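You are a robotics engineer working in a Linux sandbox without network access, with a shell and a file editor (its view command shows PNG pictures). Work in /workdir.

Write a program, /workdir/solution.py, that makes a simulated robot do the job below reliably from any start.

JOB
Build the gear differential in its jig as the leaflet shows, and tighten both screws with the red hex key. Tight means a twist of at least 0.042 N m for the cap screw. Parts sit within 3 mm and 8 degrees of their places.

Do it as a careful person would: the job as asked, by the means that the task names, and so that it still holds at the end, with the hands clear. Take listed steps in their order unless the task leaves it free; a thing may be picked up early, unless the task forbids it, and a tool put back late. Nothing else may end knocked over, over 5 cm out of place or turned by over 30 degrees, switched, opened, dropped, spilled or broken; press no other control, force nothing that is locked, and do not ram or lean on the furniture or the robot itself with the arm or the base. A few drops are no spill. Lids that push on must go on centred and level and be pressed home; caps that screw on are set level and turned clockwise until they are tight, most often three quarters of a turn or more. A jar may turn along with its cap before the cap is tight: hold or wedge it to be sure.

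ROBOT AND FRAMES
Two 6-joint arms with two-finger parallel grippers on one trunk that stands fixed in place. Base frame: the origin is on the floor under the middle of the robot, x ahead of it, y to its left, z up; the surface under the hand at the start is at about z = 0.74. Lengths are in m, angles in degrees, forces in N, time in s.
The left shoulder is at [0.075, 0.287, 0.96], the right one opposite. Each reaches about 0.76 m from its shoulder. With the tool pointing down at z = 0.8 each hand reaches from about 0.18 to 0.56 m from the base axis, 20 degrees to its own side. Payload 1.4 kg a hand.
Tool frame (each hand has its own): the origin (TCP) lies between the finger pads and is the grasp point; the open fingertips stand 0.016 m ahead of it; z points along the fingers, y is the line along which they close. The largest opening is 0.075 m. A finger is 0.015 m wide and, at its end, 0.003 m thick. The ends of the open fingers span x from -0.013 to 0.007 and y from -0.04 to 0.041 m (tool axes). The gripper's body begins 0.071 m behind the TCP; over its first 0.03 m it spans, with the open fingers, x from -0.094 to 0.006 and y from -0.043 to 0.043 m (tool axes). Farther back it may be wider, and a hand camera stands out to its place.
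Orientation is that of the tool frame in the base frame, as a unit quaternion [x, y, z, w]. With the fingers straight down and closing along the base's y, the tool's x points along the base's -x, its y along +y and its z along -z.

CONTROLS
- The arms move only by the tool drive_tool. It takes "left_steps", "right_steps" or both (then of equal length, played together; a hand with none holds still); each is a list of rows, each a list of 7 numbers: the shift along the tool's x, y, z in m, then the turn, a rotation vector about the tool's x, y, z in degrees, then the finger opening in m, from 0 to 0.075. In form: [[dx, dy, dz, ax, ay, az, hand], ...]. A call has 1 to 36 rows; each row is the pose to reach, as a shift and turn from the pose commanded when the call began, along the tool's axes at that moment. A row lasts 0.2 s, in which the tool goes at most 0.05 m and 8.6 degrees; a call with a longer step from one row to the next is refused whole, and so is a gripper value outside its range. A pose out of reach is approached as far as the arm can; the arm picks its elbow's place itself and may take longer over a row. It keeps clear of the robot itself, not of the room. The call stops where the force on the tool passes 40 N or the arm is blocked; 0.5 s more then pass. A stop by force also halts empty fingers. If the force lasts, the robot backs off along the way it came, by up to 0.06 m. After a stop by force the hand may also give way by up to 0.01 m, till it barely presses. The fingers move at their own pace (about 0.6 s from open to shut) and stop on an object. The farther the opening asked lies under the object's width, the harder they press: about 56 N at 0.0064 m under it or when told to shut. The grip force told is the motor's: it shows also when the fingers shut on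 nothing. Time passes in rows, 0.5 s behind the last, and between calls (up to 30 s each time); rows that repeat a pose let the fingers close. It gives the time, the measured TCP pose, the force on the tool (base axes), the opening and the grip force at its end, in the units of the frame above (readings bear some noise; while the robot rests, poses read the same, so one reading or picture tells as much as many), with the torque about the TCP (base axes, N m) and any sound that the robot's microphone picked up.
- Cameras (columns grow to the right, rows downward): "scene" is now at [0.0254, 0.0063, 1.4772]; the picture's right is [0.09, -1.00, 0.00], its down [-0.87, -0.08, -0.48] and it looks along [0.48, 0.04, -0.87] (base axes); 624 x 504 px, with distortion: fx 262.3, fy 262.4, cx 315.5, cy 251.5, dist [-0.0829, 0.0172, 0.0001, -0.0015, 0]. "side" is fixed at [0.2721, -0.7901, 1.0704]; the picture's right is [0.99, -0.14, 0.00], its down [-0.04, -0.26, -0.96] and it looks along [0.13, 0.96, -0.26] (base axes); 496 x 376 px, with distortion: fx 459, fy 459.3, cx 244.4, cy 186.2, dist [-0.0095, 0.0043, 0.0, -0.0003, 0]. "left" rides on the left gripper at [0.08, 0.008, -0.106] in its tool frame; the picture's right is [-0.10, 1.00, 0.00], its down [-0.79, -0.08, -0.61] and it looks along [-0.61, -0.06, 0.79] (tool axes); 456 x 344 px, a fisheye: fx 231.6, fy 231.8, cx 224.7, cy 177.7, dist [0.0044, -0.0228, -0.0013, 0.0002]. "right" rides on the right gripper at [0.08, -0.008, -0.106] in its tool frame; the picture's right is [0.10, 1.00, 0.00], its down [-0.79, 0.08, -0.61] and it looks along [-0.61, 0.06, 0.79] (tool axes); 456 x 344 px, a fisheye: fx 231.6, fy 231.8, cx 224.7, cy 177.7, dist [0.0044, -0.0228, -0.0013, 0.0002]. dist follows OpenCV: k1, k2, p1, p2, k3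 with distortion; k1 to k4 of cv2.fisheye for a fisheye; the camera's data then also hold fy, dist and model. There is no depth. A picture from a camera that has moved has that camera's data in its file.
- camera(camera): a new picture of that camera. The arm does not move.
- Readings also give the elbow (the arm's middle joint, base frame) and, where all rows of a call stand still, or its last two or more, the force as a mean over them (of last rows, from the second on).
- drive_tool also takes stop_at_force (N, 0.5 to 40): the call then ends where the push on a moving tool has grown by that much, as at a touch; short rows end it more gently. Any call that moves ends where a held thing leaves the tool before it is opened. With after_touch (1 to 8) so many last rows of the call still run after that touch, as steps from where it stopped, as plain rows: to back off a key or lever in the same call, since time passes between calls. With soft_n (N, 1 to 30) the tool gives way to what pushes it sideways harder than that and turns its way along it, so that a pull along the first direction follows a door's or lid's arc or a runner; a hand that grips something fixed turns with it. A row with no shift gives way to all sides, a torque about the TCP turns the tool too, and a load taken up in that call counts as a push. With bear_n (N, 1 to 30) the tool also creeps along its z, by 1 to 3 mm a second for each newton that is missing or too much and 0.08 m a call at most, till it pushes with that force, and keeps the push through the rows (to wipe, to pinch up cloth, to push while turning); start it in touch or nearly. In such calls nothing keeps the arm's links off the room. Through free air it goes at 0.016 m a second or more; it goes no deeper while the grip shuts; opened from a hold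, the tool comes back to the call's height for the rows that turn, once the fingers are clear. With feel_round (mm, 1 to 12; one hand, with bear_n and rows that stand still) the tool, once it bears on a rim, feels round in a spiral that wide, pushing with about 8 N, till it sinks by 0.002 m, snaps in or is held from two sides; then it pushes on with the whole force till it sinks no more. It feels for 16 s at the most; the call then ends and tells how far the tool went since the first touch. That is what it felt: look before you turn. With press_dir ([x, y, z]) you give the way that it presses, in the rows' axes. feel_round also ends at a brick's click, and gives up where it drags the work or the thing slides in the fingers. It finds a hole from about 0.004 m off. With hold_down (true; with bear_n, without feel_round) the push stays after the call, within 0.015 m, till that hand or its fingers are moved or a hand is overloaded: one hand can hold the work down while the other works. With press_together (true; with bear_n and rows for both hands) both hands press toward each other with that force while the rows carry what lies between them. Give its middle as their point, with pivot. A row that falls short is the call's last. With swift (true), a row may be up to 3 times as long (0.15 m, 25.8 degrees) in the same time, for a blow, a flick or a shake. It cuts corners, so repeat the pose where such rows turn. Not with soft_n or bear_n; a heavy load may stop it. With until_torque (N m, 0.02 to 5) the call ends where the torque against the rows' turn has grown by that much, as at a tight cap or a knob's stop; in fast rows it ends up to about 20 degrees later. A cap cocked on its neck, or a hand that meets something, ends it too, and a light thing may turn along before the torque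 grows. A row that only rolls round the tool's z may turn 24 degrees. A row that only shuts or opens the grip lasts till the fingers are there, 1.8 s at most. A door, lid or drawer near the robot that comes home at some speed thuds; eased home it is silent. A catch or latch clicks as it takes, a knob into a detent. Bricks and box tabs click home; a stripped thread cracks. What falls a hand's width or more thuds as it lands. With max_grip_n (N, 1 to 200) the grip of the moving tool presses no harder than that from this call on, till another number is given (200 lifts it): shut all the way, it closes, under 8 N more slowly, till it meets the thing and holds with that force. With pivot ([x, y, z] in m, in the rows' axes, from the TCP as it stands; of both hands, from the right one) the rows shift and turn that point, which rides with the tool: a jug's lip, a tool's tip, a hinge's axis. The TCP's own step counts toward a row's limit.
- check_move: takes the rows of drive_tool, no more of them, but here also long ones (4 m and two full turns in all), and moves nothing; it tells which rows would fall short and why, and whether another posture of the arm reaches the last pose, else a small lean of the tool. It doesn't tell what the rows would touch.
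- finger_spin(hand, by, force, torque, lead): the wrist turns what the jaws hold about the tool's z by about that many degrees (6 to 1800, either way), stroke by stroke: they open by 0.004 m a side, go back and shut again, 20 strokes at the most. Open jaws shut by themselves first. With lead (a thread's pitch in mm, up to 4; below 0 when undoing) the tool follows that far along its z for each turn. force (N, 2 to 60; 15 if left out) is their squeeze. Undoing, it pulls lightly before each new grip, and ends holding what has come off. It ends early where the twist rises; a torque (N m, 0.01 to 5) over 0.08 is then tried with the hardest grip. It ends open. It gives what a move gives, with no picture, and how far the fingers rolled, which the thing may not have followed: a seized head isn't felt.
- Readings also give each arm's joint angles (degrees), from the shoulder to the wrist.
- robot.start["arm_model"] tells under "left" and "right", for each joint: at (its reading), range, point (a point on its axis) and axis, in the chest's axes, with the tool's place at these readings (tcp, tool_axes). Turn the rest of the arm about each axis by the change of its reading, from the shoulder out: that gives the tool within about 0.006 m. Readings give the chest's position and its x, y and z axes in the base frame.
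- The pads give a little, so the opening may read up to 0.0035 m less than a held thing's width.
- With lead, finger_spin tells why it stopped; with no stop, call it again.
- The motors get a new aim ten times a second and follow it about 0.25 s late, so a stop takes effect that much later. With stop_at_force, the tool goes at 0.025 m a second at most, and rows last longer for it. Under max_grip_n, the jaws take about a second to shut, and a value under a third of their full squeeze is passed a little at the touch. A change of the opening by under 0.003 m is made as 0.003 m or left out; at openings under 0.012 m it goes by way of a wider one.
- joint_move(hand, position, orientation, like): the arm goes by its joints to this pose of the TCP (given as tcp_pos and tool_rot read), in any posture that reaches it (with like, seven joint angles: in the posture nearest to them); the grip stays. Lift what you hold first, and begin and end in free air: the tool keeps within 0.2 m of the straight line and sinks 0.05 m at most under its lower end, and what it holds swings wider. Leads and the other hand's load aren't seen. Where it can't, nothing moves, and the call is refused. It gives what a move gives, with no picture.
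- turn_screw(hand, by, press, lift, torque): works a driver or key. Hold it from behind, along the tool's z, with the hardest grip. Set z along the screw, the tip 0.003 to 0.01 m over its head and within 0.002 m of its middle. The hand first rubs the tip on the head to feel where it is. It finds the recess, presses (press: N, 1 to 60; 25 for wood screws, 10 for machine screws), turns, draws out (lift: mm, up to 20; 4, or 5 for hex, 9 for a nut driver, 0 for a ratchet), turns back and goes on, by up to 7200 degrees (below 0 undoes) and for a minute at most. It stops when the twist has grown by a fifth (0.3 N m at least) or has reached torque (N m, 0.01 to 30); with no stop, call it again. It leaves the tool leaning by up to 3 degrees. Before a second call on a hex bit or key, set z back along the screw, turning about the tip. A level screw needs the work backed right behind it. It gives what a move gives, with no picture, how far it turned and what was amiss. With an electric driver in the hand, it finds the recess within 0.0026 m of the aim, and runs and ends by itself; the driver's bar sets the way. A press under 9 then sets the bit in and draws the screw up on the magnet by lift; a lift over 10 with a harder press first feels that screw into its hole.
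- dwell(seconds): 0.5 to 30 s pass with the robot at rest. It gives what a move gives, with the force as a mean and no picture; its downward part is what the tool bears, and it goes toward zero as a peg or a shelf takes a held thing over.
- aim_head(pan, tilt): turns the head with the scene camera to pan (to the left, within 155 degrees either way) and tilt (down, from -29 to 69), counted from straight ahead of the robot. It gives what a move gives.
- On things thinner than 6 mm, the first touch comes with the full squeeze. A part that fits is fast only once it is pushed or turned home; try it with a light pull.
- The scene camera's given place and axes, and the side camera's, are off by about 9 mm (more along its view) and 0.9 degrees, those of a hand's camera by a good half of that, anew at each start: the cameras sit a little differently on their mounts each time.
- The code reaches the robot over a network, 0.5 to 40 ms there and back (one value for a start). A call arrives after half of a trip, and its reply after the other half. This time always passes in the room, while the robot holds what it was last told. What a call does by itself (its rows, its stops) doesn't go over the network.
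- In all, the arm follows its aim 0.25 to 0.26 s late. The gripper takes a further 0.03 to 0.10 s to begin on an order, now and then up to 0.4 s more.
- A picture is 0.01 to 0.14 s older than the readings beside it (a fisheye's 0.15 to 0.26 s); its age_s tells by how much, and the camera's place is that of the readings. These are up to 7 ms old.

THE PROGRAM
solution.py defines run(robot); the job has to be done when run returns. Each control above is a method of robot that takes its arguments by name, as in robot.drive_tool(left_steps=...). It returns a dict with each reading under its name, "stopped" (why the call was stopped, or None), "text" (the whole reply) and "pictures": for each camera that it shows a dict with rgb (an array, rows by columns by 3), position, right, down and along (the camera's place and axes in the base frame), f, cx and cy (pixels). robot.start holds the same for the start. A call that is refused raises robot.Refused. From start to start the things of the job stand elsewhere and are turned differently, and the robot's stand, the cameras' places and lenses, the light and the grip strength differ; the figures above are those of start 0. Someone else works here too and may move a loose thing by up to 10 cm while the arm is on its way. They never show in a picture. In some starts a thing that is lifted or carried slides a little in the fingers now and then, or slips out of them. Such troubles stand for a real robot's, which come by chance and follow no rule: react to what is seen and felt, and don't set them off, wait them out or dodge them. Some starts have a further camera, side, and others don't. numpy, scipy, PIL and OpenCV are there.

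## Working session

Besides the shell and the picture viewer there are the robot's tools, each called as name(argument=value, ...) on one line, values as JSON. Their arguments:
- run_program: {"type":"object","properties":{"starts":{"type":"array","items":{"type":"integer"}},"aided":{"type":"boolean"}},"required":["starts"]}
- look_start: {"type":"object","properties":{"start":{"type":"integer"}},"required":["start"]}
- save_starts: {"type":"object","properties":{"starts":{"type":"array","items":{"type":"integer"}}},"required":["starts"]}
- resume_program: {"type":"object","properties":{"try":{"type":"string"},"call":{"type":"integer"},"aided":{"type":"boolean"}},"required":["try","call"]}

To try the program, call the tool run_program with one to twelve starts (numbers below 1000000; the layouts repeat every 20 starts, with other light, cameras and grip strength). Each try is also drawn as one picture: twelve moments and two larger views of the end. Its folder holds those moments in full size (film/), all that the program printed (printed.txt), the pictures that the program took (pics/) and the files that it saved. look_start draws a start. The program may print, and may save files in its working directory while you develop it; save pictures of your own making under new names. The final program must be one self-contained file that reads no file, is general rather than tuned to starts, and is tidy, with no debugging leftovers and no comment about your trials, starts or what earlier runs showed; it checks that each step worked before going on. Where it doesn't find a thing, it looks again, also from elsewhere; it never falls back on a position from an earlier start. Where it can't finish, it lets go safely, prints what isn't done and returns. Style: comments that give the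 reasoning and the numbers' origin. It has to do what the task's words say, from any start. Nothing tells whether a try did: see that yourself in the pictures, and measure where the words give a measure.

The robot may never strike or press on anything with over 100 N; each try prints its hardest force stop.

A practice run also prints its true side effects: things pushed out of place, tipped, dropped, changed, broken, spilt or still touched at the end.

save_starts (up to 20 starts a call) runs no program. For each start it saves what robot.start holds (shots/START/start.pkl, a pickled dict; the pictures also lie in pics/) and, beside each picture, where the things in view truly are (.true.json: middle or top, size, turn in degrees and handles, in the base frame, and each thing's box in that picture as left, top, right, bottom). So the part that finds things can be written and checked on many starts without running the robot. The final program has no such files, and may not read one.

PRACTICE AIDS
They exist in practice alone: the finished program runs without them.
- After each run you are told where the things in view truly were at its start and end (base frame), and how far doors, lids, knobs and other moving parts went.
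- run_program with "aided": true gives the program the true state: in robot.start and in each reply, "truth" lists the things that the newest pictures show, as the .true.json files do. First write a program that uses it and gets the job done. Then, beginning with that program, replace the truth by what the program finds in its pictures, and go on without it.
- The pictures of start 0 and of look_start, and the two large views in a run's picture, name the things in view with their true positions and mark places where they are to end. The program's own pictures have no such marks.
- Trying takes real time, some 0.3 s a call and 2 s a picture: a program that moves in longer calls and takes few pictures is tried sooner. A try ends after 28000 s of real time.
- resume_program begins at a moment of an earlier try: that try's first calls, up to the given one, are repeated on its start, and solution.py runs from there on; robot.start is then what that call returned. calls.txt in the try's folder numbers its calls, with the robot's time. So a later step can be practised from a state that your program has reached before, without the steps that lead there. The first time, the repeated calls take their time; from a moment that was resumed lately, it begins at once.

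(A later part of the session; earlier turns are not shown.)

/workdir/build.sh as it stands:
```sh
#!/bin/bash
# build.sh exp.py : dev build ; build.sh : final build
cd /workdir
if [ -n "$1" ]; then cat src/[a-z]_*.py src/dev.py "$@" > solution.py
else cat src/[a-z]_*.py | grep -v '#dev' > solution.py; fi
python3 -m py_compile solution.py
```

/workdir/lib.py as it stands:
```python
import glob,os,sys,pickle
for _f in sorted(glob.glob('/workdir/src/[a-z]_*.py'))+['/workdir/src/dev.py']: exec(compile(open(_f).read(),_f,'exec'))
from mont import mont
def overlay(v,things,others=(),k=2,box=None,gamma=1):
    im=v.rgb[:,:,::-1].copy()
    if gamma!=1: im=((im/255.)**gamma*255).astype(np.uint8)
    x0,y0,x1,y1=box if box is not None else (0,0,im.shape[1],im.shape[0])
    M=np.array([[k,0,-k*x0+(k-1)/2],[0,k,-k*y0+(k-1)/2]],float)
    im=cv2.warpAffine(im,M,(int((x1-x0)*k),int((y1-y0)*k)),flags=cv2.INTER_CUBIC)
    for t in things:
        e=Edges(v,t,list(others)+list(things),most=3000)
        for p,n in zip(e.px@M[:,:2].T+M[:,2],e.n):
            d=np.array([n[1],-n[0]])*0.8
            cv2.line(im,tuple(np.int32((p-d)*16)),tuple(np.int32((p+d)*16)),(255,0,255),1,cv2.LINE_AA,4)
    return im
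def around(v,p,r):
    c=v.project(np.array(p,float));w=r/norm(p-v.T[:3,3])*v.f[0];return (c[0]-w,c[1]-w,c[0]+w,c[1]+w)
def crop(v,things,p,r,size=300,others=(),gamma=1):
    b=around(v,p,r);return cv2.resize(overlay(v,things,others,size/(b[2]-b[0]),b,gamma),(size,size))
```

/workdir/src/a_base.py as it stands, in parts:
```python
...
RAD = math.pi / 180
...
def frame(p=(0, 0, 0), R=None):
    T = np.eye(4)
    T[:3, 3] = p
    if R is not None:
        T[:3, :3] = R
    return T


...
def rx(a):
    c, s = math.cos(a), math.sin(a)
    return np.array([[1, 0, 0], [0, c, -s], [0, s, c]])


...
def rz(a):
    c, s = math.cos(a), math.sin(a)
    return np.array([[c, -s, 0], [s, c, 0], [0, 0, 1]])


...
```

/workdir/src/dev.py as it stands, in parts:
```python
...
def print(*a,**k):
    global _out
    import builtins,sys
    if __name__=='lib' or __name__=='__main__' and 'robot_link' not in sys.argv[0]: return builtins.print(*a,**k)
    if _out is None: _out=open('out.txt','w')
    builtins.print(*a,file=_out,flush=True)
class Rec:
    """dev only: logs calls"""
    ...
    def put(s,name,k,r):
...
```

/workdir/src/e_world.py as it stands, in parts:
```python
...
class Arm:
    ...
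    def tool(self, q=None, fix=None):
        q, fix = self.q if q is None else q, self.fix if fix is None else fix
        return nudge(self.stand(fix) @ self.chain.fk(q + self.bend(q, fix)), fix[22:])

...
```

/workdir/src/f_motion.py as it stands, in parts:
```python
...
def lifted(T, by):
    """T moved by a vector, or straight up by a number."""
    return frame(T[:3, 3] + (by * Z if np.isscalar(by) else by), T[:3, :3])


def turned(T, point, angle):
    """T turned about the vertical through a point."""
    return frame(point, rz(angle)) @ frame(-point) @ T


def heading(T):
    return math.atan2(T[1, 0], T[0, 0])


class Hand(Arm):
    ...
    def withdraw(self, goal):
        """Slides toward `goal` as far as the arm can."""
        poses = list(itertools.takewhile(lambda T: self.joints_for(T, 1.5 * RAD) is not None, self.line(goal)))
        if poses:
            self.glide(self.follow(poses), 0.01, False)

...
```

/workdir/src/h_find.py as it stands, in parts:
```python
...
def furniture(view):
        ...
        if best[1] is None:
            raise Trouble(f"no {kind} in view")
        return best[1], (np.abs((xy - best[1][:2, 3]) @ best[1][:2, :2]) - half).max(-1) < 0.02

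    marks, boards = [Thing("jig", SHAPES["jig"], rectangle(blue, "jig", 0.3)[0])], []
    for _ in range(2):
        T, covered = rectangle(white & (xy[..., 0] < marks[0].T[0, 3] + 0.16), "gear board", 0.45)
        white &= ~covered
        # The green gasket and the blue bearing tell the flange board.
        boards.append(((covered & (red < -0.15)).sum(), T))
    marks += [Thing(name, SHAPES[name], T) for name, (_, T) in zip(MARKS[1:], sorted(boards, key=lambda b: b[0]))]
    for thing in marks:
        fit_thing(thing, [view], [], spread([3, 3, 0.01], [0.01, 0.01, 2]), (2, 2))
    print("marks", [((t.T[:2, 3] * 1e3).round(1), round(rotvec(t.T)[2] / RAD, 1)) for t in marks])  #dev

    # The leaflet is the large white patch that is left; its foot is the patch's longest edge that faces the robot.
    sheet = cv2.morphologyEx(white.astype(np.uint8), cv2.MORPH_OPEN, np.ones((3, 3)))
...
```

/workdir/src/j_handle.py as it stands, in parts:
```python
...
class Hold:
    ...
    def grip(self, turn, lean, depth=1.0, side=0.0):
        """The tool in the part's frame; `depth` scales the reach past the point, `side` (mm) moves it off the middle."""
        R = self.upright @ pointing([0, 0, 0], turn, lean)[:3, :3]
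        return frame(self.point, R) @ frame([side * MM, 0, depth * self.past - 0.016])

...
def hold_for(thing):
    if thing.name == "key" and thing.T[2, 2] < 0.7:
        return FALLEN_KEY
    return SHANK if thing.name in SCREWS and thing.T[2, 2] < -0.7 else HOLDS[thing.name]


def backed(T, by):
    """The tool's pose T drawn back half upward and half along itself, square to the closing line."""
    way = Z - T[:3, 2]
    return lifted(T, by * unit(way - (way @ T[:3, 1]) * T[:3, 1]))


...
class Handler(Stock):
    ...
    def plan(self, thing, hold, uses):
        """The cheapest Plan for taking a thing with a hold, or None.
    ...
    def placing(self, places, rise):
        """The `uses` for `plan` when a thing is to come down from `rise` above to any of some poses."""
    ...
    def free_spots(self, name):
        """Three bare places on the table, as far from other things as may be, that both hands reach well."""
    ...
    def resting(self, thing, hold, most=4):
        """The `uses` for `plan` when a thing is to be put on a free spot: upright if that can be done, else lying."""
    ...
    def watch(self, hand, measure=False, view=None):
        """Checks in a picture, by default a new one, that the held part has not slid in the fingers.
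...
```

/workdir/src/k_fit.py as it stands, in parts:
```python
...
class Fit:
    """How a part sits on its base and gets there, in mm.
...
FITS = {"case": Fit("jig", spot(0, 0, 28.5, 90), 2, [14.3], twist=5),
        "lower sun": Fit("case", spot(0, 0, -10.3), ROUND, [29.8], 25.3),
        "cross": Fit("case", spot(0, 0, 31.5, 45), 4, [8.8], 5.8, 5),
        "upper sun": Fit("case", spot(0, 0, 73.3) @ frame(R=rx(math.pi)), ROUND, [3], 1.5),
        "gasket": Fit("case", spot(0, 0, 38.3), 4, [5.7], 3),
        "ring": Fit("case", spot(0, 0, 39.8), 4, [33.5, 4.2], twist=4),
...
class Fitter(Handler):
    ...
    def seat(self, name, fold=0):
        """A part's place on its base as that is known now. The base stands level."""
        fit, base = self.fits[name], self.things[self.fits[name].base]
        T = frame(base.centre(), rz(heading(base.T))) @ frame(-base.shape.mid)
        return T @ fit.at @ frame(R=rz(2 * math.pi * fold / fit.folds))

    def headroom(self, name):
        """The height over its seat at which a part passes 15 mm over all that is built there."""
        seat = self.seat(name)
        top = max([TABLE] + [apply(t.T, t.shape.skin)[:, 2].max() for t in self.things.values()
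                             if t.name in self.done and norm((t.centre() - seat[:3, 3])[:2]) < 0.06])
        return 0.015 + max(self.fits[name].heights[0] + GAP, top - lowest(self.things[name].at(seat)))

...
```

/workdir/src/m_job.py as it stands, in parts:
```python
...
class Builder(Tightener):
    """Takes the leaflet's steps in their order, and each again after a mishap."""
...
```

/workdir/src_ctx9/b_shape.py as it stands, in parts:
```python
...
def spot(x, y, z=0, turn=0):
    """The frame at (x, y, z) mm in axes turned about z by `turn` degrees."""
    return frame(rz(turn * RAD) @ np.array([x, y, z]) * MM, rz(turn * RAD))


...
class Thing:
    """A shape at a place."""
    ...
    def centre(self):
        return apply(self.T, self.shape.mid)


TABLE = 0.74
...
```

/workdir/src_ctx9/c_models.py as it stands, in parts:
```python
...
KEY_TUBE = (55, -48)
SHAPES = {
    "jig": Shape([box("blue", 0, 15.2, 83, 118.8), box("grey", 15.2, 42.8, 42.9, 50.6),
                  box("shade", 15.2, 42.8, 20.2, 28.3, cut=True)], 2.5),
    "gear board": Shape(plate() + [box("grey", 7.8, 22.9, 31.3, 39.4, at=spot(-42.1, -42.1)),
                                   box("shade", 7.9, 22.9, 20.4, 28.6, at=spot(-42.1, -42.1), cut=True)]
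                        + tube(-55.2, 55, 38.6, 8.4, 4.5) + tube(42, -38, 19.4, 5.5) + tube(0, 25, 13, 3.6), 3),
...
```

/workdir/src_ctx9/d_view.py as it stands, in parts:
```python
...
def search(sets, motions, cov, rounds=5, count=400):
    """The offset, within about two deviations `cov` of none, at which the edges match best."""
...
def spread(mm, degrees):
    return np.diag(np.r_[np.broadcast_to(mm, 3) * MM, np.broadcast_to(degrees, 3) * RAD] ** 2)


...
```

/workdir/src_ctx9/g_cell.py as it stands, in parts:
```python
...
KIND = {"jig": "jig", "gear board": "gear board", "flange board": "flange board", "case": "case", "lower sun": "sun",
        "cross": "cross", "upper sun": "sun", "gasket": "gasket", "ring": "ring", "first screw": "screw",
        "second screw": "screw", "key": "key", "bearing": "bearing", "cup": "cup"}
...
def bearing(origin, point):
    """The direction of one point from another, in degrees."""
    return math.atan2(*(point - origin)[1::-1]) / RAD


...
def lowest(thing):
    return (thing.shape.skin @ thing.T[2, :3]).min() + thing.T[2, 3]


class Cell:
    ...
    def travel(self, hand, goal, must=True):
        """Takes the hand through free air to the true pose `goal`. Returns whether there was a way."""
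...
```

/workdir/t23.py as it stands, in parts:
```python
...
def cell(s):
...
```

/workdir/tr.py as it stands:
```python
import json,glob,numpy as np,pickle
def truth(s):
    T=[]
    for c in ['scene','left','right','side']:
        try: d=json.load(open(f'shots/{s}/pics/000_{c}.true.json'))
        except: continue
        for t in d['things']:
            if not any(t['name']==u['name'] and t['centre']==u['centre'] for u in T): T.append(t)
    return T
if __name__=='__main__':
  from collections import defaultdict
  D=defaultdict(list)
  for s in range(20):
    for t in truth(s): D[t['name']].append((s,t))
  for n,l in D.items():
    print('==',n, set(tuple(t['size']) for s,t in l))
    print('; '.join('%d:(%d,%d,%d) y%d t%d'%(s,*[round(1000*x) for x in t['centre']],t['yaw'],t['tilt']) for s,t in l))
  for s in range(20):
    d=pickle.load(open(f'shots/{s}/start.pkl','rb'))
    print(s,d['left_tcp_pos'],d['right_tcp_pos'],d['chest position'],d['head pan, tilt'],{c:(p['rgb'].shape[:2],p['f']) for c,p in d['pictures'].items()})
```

```bash
cd /workdir; cat t24.py; cat t23.py; grep -n "key" src/c_models.py; cat src/c_models.py | tail -32
```

```text
from t23 import *
c=cell(int(sys.argv[1])) if sys.argv[1].isdigit() else dev_load('runs/%s/cp_stock.pkl'%sys.argv[1]);name=sys.argv[2]
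for n in FITS:
    if n==name: break
    c.world.put(Thing(n,SHAPES[KIND[n]],c.seat(n)),spread(1,1));c.done.append(n)
th=c.things[name];fit=FITS[name];hold=HOLDS[name];print(c.left.chain.l,c.left.chain.tip,(th.centre()*1e3).round(),th.T[:3,2],c.things['jig'].T[:2,3])
seats=[lifted(c.seat(name,f),fit.drop) for f in range(fit.folds)];rise=c.headroom(name)-fit.drop
shut,loose,wide,eased=(finger_shape(w) for w in(hold.width,hold.width+.003,max(.014,hold.width+.009),hold.eased))
def why(hand,T,f,above):
    q=hand.joints_for(T,5*RAD)
    if q is None: return 'k'
    if hand.joints_for(above,4*RAD) is None: return 'u'
    for b,ch in zip(hand.body(T,f),'fpl'):
        if lowest(b)-TABLE<.0003: return ch.upper()
        if any(apart(b,t,.002)<.0003 for t in c.things.values() if t.name!=name): return ch
    if min((apply(t.T, t.shape.skin)[:, ::2] - c.stand).max(1).min() for t in hand.body(hand.chain.fk(q), f))<0: return 'B'
    if c.room(hand,q,f,None,(name,'left','right'),far=.002)<.0003: return 'w'
    return '.'
for hand in c.hands:
  for lean in LEANS[::1+(len(sys.argv)>3)]:
    o=[]
    for turn in hold.turns:
        T=th.T@hold.grip(turn,lean)
        if T[2,2]>-.4 or abs(T[2,1])>.62 or (len(hold.turns)>4 and name!='first screw' and abs(T[2,1])>.15) or name=='first screw' and turn%45: continue
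        a=b=''
        for grip in (hold.grip(turn,lean,*v[:2]) for v in VARIANTS):
            T=th.T@grip;f,p,_=hand.body(T,loose)
            a+='s' if apart(f,th,.002)<.0001 or apart(p,th,.005)<.004 else why(hand,T,wide,backed(T,.045))
            r=[why(hand,S@grip,eased,lifted(S@grip,rise)) for S in seats[::1+len(seats)//13]];b+='.' if '.' in r else max(r,key=lambda x:x not in 'ku')
        if set(a)!={'k'}: o.append('%d:%s/%s'%(turn,a,b))
    if o: print(hand.name[0],lean,*o)
from ds import *
from lib import _tm
from tr import truth
class R:
    pass
def cell(s):
    r=R();r.start=pickle.load(open('shots/%d/start.pkl'%s,'rb'));c=Builder(r)
    for h in c.hands: h.q=h.joints_for(pointing([.25,math.copysign(.42,h.chain.base[1]),.98]))
    k=[i for i,x in enumerate(RUNS) if int(x[-2:])%20==s];T=truth(s)
    if k: T=dataset(RUNS[k[0]])[0]
    ns={v:k for k,v in TRUE_NAME.items()}
    for t in T:
        if 'leaflet' in t['name']: c.walls=[Thing('leaflet',Shape([Block("white", [(x, y, z) for z, front in ((0, -5), (280, 110)) for x, y in ((front, -220), (220, -220), (220, 220), (front, 220))])],20),frame([t['centre'][0]-.096,t['centre'][1],TABLE],rz((t['yaw']+90)*RAD)))]
        for m in MARKS:
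            if m in t['name']: c.world.put(Thing(m,SHAPES[m],frame([*t['centre'][:2],TABLE],rz((t['yaw']+90)*RAD))),spread(1,1))
    if k: al=dev_load('/tmp/found%d.pkl'%k[0])
    else: al=[Thing(ns[t['name']],SHAPES[ns[t['name']]],frame(t['centre'],rz(t['yaw']*RAD)@rx(t['tilt']*RAD))@frame(-SHAPES[ns[t['name']]].mid)) for t in T if t['name'] in ns]
    for th in sorted(al,key=lambda t:-t.T[2,2]):
        n=[n for n in KIND if KIND[n]==th.name and n not in c.things]
        if th.name=='sun' and th.T[2,2]<-.5: n=n[-1:]
        c.world.put(Thing(n[0],th.shape,th.T),spread(1,1))
    c.table=np.array([[.1,-.6],[.8,-.6],[.8,.6],[.1,.6]])
    for n in KIND:
        if n not in c.things and n in HOLDS and all(m in c.things for m in MARKS):
            t=Thing(n,SHAPES[KIND[n]],frame([.3,0,.8],HOLDS[n].upright));t.T=lifted(t.T,np.r_[c.free_spots(n)[0][:2]-t.centre()[:2],TABLE-lowest(t)]);c.world.put(t,spread(1,1))
    return c
if __name__=='__main__':
  for s in map(int,sys.argv[1:]):
    c=cell(s)
    if 'jig' not in c.things: continue
    o=[]
    for name,fit in FITS.items():
        t0=_tm.time()
        if name in c.things:
            th=c.things[name];seats=[lifted(c.seat(name,f),fit.drop) for f in range(fit.folds)]
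            f=c.plan(th,hold_for(th),c.placing(seats,c.headroom(name)-fit.drop))
            o.append('%s/%d '%(name[:7],math.acos(np.clip(th.T[2,2],-1,1))/RAD)+('NONE' if f is None else '%s%.1f L%d%s'%(f[1].name[0],f[0],round(math.acos(min(1,abs(f[2][2,2])))/RAD),'*'*int(norm(apply(inv(f[2]),HOLDS[name].point)-[0,0,.016-HOLDS[name].past])>1e-4)))+' %.0fs'%(_tm.time()-t0))
        c.world.put(Thing(name,SHAPES[KIND[name]],c.seat(name)),spread(1,1));c.done.append(name)
    print(s,(c.things['jig'].T[:2,3]*1e3).round(),' | '.join(o),flush=True)
50:    "key": Shape([Cone("steel", 0, 65, 1.75), Cone("red", 65, 78.4, 5.8), box("red", 78.4, 94, 54.5, 13.2)], 1.5),
52:# The key is the one part that stands high, so its room is kept clear until it has been found.
                  Cone("grey", 34.1, 38, 14, 7.2)], 1.2),
    "cross": Shape([box("dark", -3.6, 3.6, 10, 10)] + sum((planet(a) for a in (0, 90, 180, 270)), []), 1.2),
    "gasket": Shape([Cone("green", 0, 1.5, 27.1), Cone("green", 0, 1.5, 17.3, cut=True)]
                    + bolt_circle("hole", 0, 1.5, 2.1, (0, 90, 180, 270)), 1.5),
    "ring": Shape([Cone("dark", 0, 7.2, 28.8), Cone("dark", 7.2, 9.9, 17, 12), Cone("grey", 9.9, 21, 9.7),
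                   Cone("black", 0, 21, 4.4, cut=True)] + bolt_circle("black", 0, 7.2, 2.1, (0, 90, 180, 270)), 1.5),
    "bearing": Shape([Cone("steel", 0, 8, 15.9), Cone("cyan", 7.9, 8.02, 14.9), Cone("steel", 7.9, 8.04, 11.7),
                      Cone("shade", 0, 8.04, 10.5, cut=True)], 1.2),
    "cup": Shape([Cone("brass", 0, 22, 8), Cone("hole", 0, 22, 4.3, cut=True), box("hole", 13, 22, 17, 4.8, cut=True)], 1),
    "screw": Shape([Cone("black", 0, 14, 1.7), Cone("dark", 14, 18, 3.1)], 0.8, 70),
    "key": Shape([Cone("steel", 0, 65, 1.75), Cone("red", 65, 78.4, 5.8), box("red", 78.4, 94, 54.5, 13.2)], 1.5),
}
# The key is the one part that stands high, so its room is kept clear until it has been found.
KEY_ROOM = Shape([Cone("red", 8, 104, 30, at=spot(*KEY_TUBE))], 6)
# A finger's cross-sections from its tip back: tool z, back edge (x), inner and outer face (y from the gap).
FINGER = ((16, -6, 0, 2.7), (-10.3, -29.2, 0.8, 7.6), (-48.3, -62.8, 3.6, 23), (-54, -76, 3.8, 26.6))
FINGER_FRONT = 5.9


def finger_shape(opening, wider=None):
    """Both fingers at an opening, or all that they sweep from there to a wider one."""
    a, b = opening / MM / 2, (wider or opening) / MM / 2
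    cuts = [[[(x, s * y, z) for x, y in ((FINGER_FRONT, a + inner), (FINGER_FRONT, b + outer), (back, b + outer), (back, a + inner))]
             for z, back, inner, outer in FINGER] for s in (1, -1)]
    return Shape([Block("finger", c[i] + c[i + 1]) for c in cuts for i in range(3)], 1.5)


# The rest of the hand, a little oversize: slide rails, wrist motors, and the camera on its stalk.
PALM = Shape([box("finger", -101, -54, 102, 128, at=spot(-44, 0)), Cone("finger", -205, -101, 40, at=spot(-44, 0)),
              box("finger", -140, -112, 110, 30, at=spot(30, 0))], 6)
LENS = Shape([box("finger", -34, 3, 50, 50)], 6)
SHAPES["open"] = finger_shape(0.075)
```

```bash
cd /workdir; cat > t49.py <<'E'
from t23 import *
c=cell(int(sys.argv[1]))
for n in list(FITS)[:8]:
    c.world.put(Thing(n,SHAPES[KIND[n]],c.seat(n)),spread(1,1));c.done.append(n)
key=c.things['key'];board=c.things['flange board']
c.fits["key"] = Fit(board.name, spot(*KEY_TUBE, 7.9) @ frame(R=rz(heading(key.T) - heading(board.T))), 1, [35.5], 10)
fit=c.fits['key'];sp=c.free_spots('key')[0];print(sp,c.things['jig'].T[:2,3],key.T[:3,3])
for a in range(0,360,45):
    key.T=frame(sp,rz(a*RAD)@rx(90*RAD));key.T=lifted(key.T,np.r_[(sp-key.centre())[:2],TABLE-lowest(key)])
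    hold=hold_for(key);seats=[lifted(c.seat('key'),fit.drop)];t0=_tm.time()
    d=c.plan(key,hold,c.placing(seats,c.headroom('key')-fit.drop))
    e=None if d else c.plan(key,hold,c.resting(key,hold))
    f=lambda p:p and (p.hand.name,round(p.cost,1),round(math.acos(abs(p.grip[2,2]))/RAD))
    print(a,f(d),f(e),'%.0fs'%(_tm.time()-t0),c.headroom('key'),flush=True)
E
sed -i 's/^from t23 import \*/from t23 import *\nfrom lib import _tm/' t49.py; python3 t49.py 3
```

```text
[ 0.25  -0.02   0.745] [ 0.355 -0.03 ] [ 0.413 -0.272  0.746]
0 None ('right', np.float64(9.9), 80) 2s 0.053000000000000005
45 None None 4s 0.053000000000000005
90 None None 2s 0.053000000000000005
135 None None 4s 0.053000000000000005
180 ('right', np.float64(5.0), 70) None 0s 0.053000000000000005
225 None None 2s 0.053000000000000005
270 None None 1s 0.053000000000000005
315 None None 1s 0.053000000000000005
```

```bash
cd /workdir; grep -c . runs/03[0-7]*/out.txt | wc -l; grep -H "slipped out" runs/*/out.txt | cut -c1-100
```

```text
38
```

```bash
cd /workdir; for d in runs/03[3-7]*; do n=$(grep -c "left the tool\|leaves the tool\|slipped\|thud\|left the" $d/out.txt); echo "$d $n $(grep -m3 -o "\[[0-9]* drive_tool\] .\{0,100\}" $d/out.txt | grep -i "left the\|slip\|thud\|no longer\|lost" | head -2 | tr '\n' ' ')"; done; grep -h "trying again" runs/03[3-7]*/out.txt | cut -c1-110 | sort | uniq -c | sort -rn | head -40
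```

```text
runs/033_start61 0 
runs/033_start62 0 
runs/033_start64 0 
runs/033_start66 2 [406 drive_tool] stopped in row 6 (left hand): the held thing left the tool; the commanded pose is now the measured o 
runs/033_start67 0 
runs/033_start72 0 
runs/034_start64 0 
runs/035_start64 0 
runs/036_start81 4 [350 drive_tool] stopped in row 7 (right hand): the held thing left the tool; the commanded pose is now the measured  [432 drive_tool] stopped in row 6 (right hand): the held thing left the tool; the commanded pose is now the measured  
runs/036_start82 0 
runs/036_start84 0 
runs/036_start86 0 
runs/036_start87 0 
runs/036_start92 0 
runs/036_start95 0 
runs/036_start99 0 
runs/037_start100 0 
runs/037_start102 2 [307 drive_tool] stopped in row 8 (right hand): the held thing left the tool; the commanded pose is now the measured  
runs/037_start103 4 [129 drive_tool] stopped in row 7 (right hand): the held thing left the tool; the commanded pose is now the measured  [165 drive_tool] stopped in row 6 (right hand): the held thing left the tool; the commanded pose is now the measured  
runs/037_start104 2 [305 drive_tool] stopped in row 9 (right hand): the held thing left the tool; the commanded pose is now the measured  
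runs/037_start106 0 
runs/037_start109 0 
runs/037_start111 0 
runs/037_start113 0 
runs/037_start118 0 
runs/037_start119 2 [958 drive_tool] stopped in row 5 (right hand): the held thing left the tool; the commanded pose is now the measured  
     15 the right arm can't reach there; trying again
     12 no grip on the key; trying again
     10 the left arm fell short; trying again
      9 there is no room to turn the first screw; trying again
      8 the second screw does not get tight; trying again
      8 the first screw does not get tight; trying again
      6 no grip on the key reaches the screws; trying again
      4 the second screw does not sit right; trying again
      3 the grip on the second screw failed; trying again
      3 no grip on the lower sun; trying again
      3 no grip on the case; trying again
      2 the upper sun was not found; trying again
      2 the lower sun was not found; trying again
      2 the lower sun does not sit right; trying again
      2 the gasket does not sit right; trying again
      2 stopped in row 7 (right hand): the held thing left the tool; the commanded pose is now the measured one; tryin
      2 stopped in row 6 (right hand): the held thing left the tool; the commanded pose is now the measured one; tryin
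      2 no grip on the cup; trying again
      1 the upper sun is no longer where it was; trying again
      1 the upper sun can't be made out; trying again
      1 the second screw was not found; trying again
      1 the second screw is no longer where it was; trying again
      1 the ring does not sit right; trying again
      1 the key has no room to turn the second screw; trying again
      1 the key has fallen off; trying again
      1 the key does not go in; trying again
      1 the first screw does not go in; trying again
      1 the cup does not go in; trying again
      1 the cross does not sit right; trying again
      1 stopped in row 9 (right hand): the held thing left the tool; the commanded pose is now the measured one; tryin
      1 stopped in row 8 (right hand): the held thing left the tool; the commanded pose is now the measured one; tryin
      1 stopped in row 6 (left hand): the held thing left the tool; the commanded pose is now the measured one; trying
      1 stopped in row 5 (right hand): the held thing left the tool; the commanded pose is now the measured one; tryin
      1 stopped in row 4 (right hand): the force on the tool passed its limit at 40 N (the readings are from after the
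      1 stopped in row 3 (right hand): the force on the tool passed its limit at 40 N (the readings are from after the
      1 stopped in row 3 (left hand): the force on the tool passed its limit at 40 N (the readings are from after the 
      1 no grip on the second screw; trying again
      1 no grip on the first screw; trying again
```

```bash
cd /workdir; for d in 033_start66 036_start81 037_start102 037_start103 037_start104 037_start119; do echo == $d; grep -n "^plan\|left the tool" runs/$d/out.txt | grep -B1 "^[0-9]*:  \[" | cut -c1-70 | grep -v "^--"; done
```

```text
== 033_start66
494:plan ring left 0.54 [-46.  36. 109.  36.  -1.  17.] [-27.  53.  60
504:  [406 drive_tool] stopped in row 6 (left hand): the held thing le
== 036_start81
390:plan ring right 0.56 [ 26.  55.  73.  53.  -3. -45.] [ 48.  52.  6
402:  [350 drive_tool] stopped in row 7 (right hand): the held thing l
472:plan first screw right 0.8 [ -1.  18. 138.  25.  -2.  60.] [ 52.  
485:  [432 drive_tool] stopped in row 6 (right hand): the held thing l
== 037_start102
406:plan ring right 0.5 [14. 47. 87. 47. -1.  4.] [ 43.  43.  78.  60.
416:  [307 drive_tool] stopped in row 8 (right hand): the held thing l
== 037_start103
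218:plan cross right 1.87 [ 39.  60.  66.  41. -32. -64.] [42. 47. 74.
228:  [129 drive_tool] stopped in row 7 (right hand): the held thing l
266:plan cross right 1.94 [ 39.  61.  64.  40. -17.  10.] [42. 47. 74.
279:  [165 drive_tool] stopped in row 6 (right hand): the held thing l
== 037_start104
390:plan ring right 2.69 [ 18.  65.  53.  47.   4. -18.] [ 41.  28. 12
400:  [305 drive_tool] stopped in row 9 (right hand): the held thing l
== 037_start119
608:plan key right 5.06 [ 19.  19. 117.  33. -21. -74.] [ 19.  18. 116
838:  [958 drive_tool] stopped in row 5 (right hand): the held thing l
```

```bash
cd /workdir; cat > exp40.py <<'E'
ATTEMPTS=4
DROP={}
def _drop(self,name):
    thing=self.things.get(name)
    if name in self.world.grips and DROP.pop(name,0):
        hand=self.world.grips[name][0];T=hand.tool();spot=self.free_spots(name)[1 if name=='key' else 0]
        goal=turned(T,T[:3,3],(bearing(hand.chain.base,spot)-bearing(hand.chain.base,T[:3,3]))*RAD)
        goal=lifted(goal,np.r_[(spot-T[:3,3])[:2],TABLE+.03-lowest(thing)])
        self.travel(hand,goal);print('DEV DROP',name,spot);hand.grip(.035);hand.withdraw(backed(hand.tool(),.04));hand.grip(0);self.watch(hand)
def _steps(self):
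    names=['case','gasket','ring','first screw']
    return [(n,self.put_in,n) for n in names]+[('first screw tight',self.tighten,'first screw'),('key drop',lambda:_drop(self,'key')),('key back',self.return_key)]
Builder.steps=_steps
_take=Builder.take
def _take2(self,thing,plan):
    _take(self,thing,plan)
    if thing.name!='key': _drop(self,thing.name)
Builder.take=_take2
_run=run
def run(robot):
    import traceback,re
    m=re.search(r'start(\d+)',_os.getcwd());n=int(m[1])%20 if m else -1
    if n<0: n=int(round(robot.start['left_tcp_pos'][0]*1e4))%11
    print('layout',n,_os.getcwd())
    if n in(0,2): DROP['first screw']=1
    if n in(3,5): DROP['key']=1
    try: _run(Rec(robot))
    except Exception: print(traceback.format_exc());raise
_put=Rec.put
def _put2(s,name,k,r):
    _put(s,name,k,r)
    if s.t>1350: print('DEV ABORT');raise SystemError('too long')
Rec.put=_put2
E
./build.sh exp40.py; pkill -f t27.py; pkill -CONT -f t26.py; for p in $(pgrep -f t26.py); do renice 19 $p; done
```

```text
bash: renice: command not found
bash: renice: command not found
```

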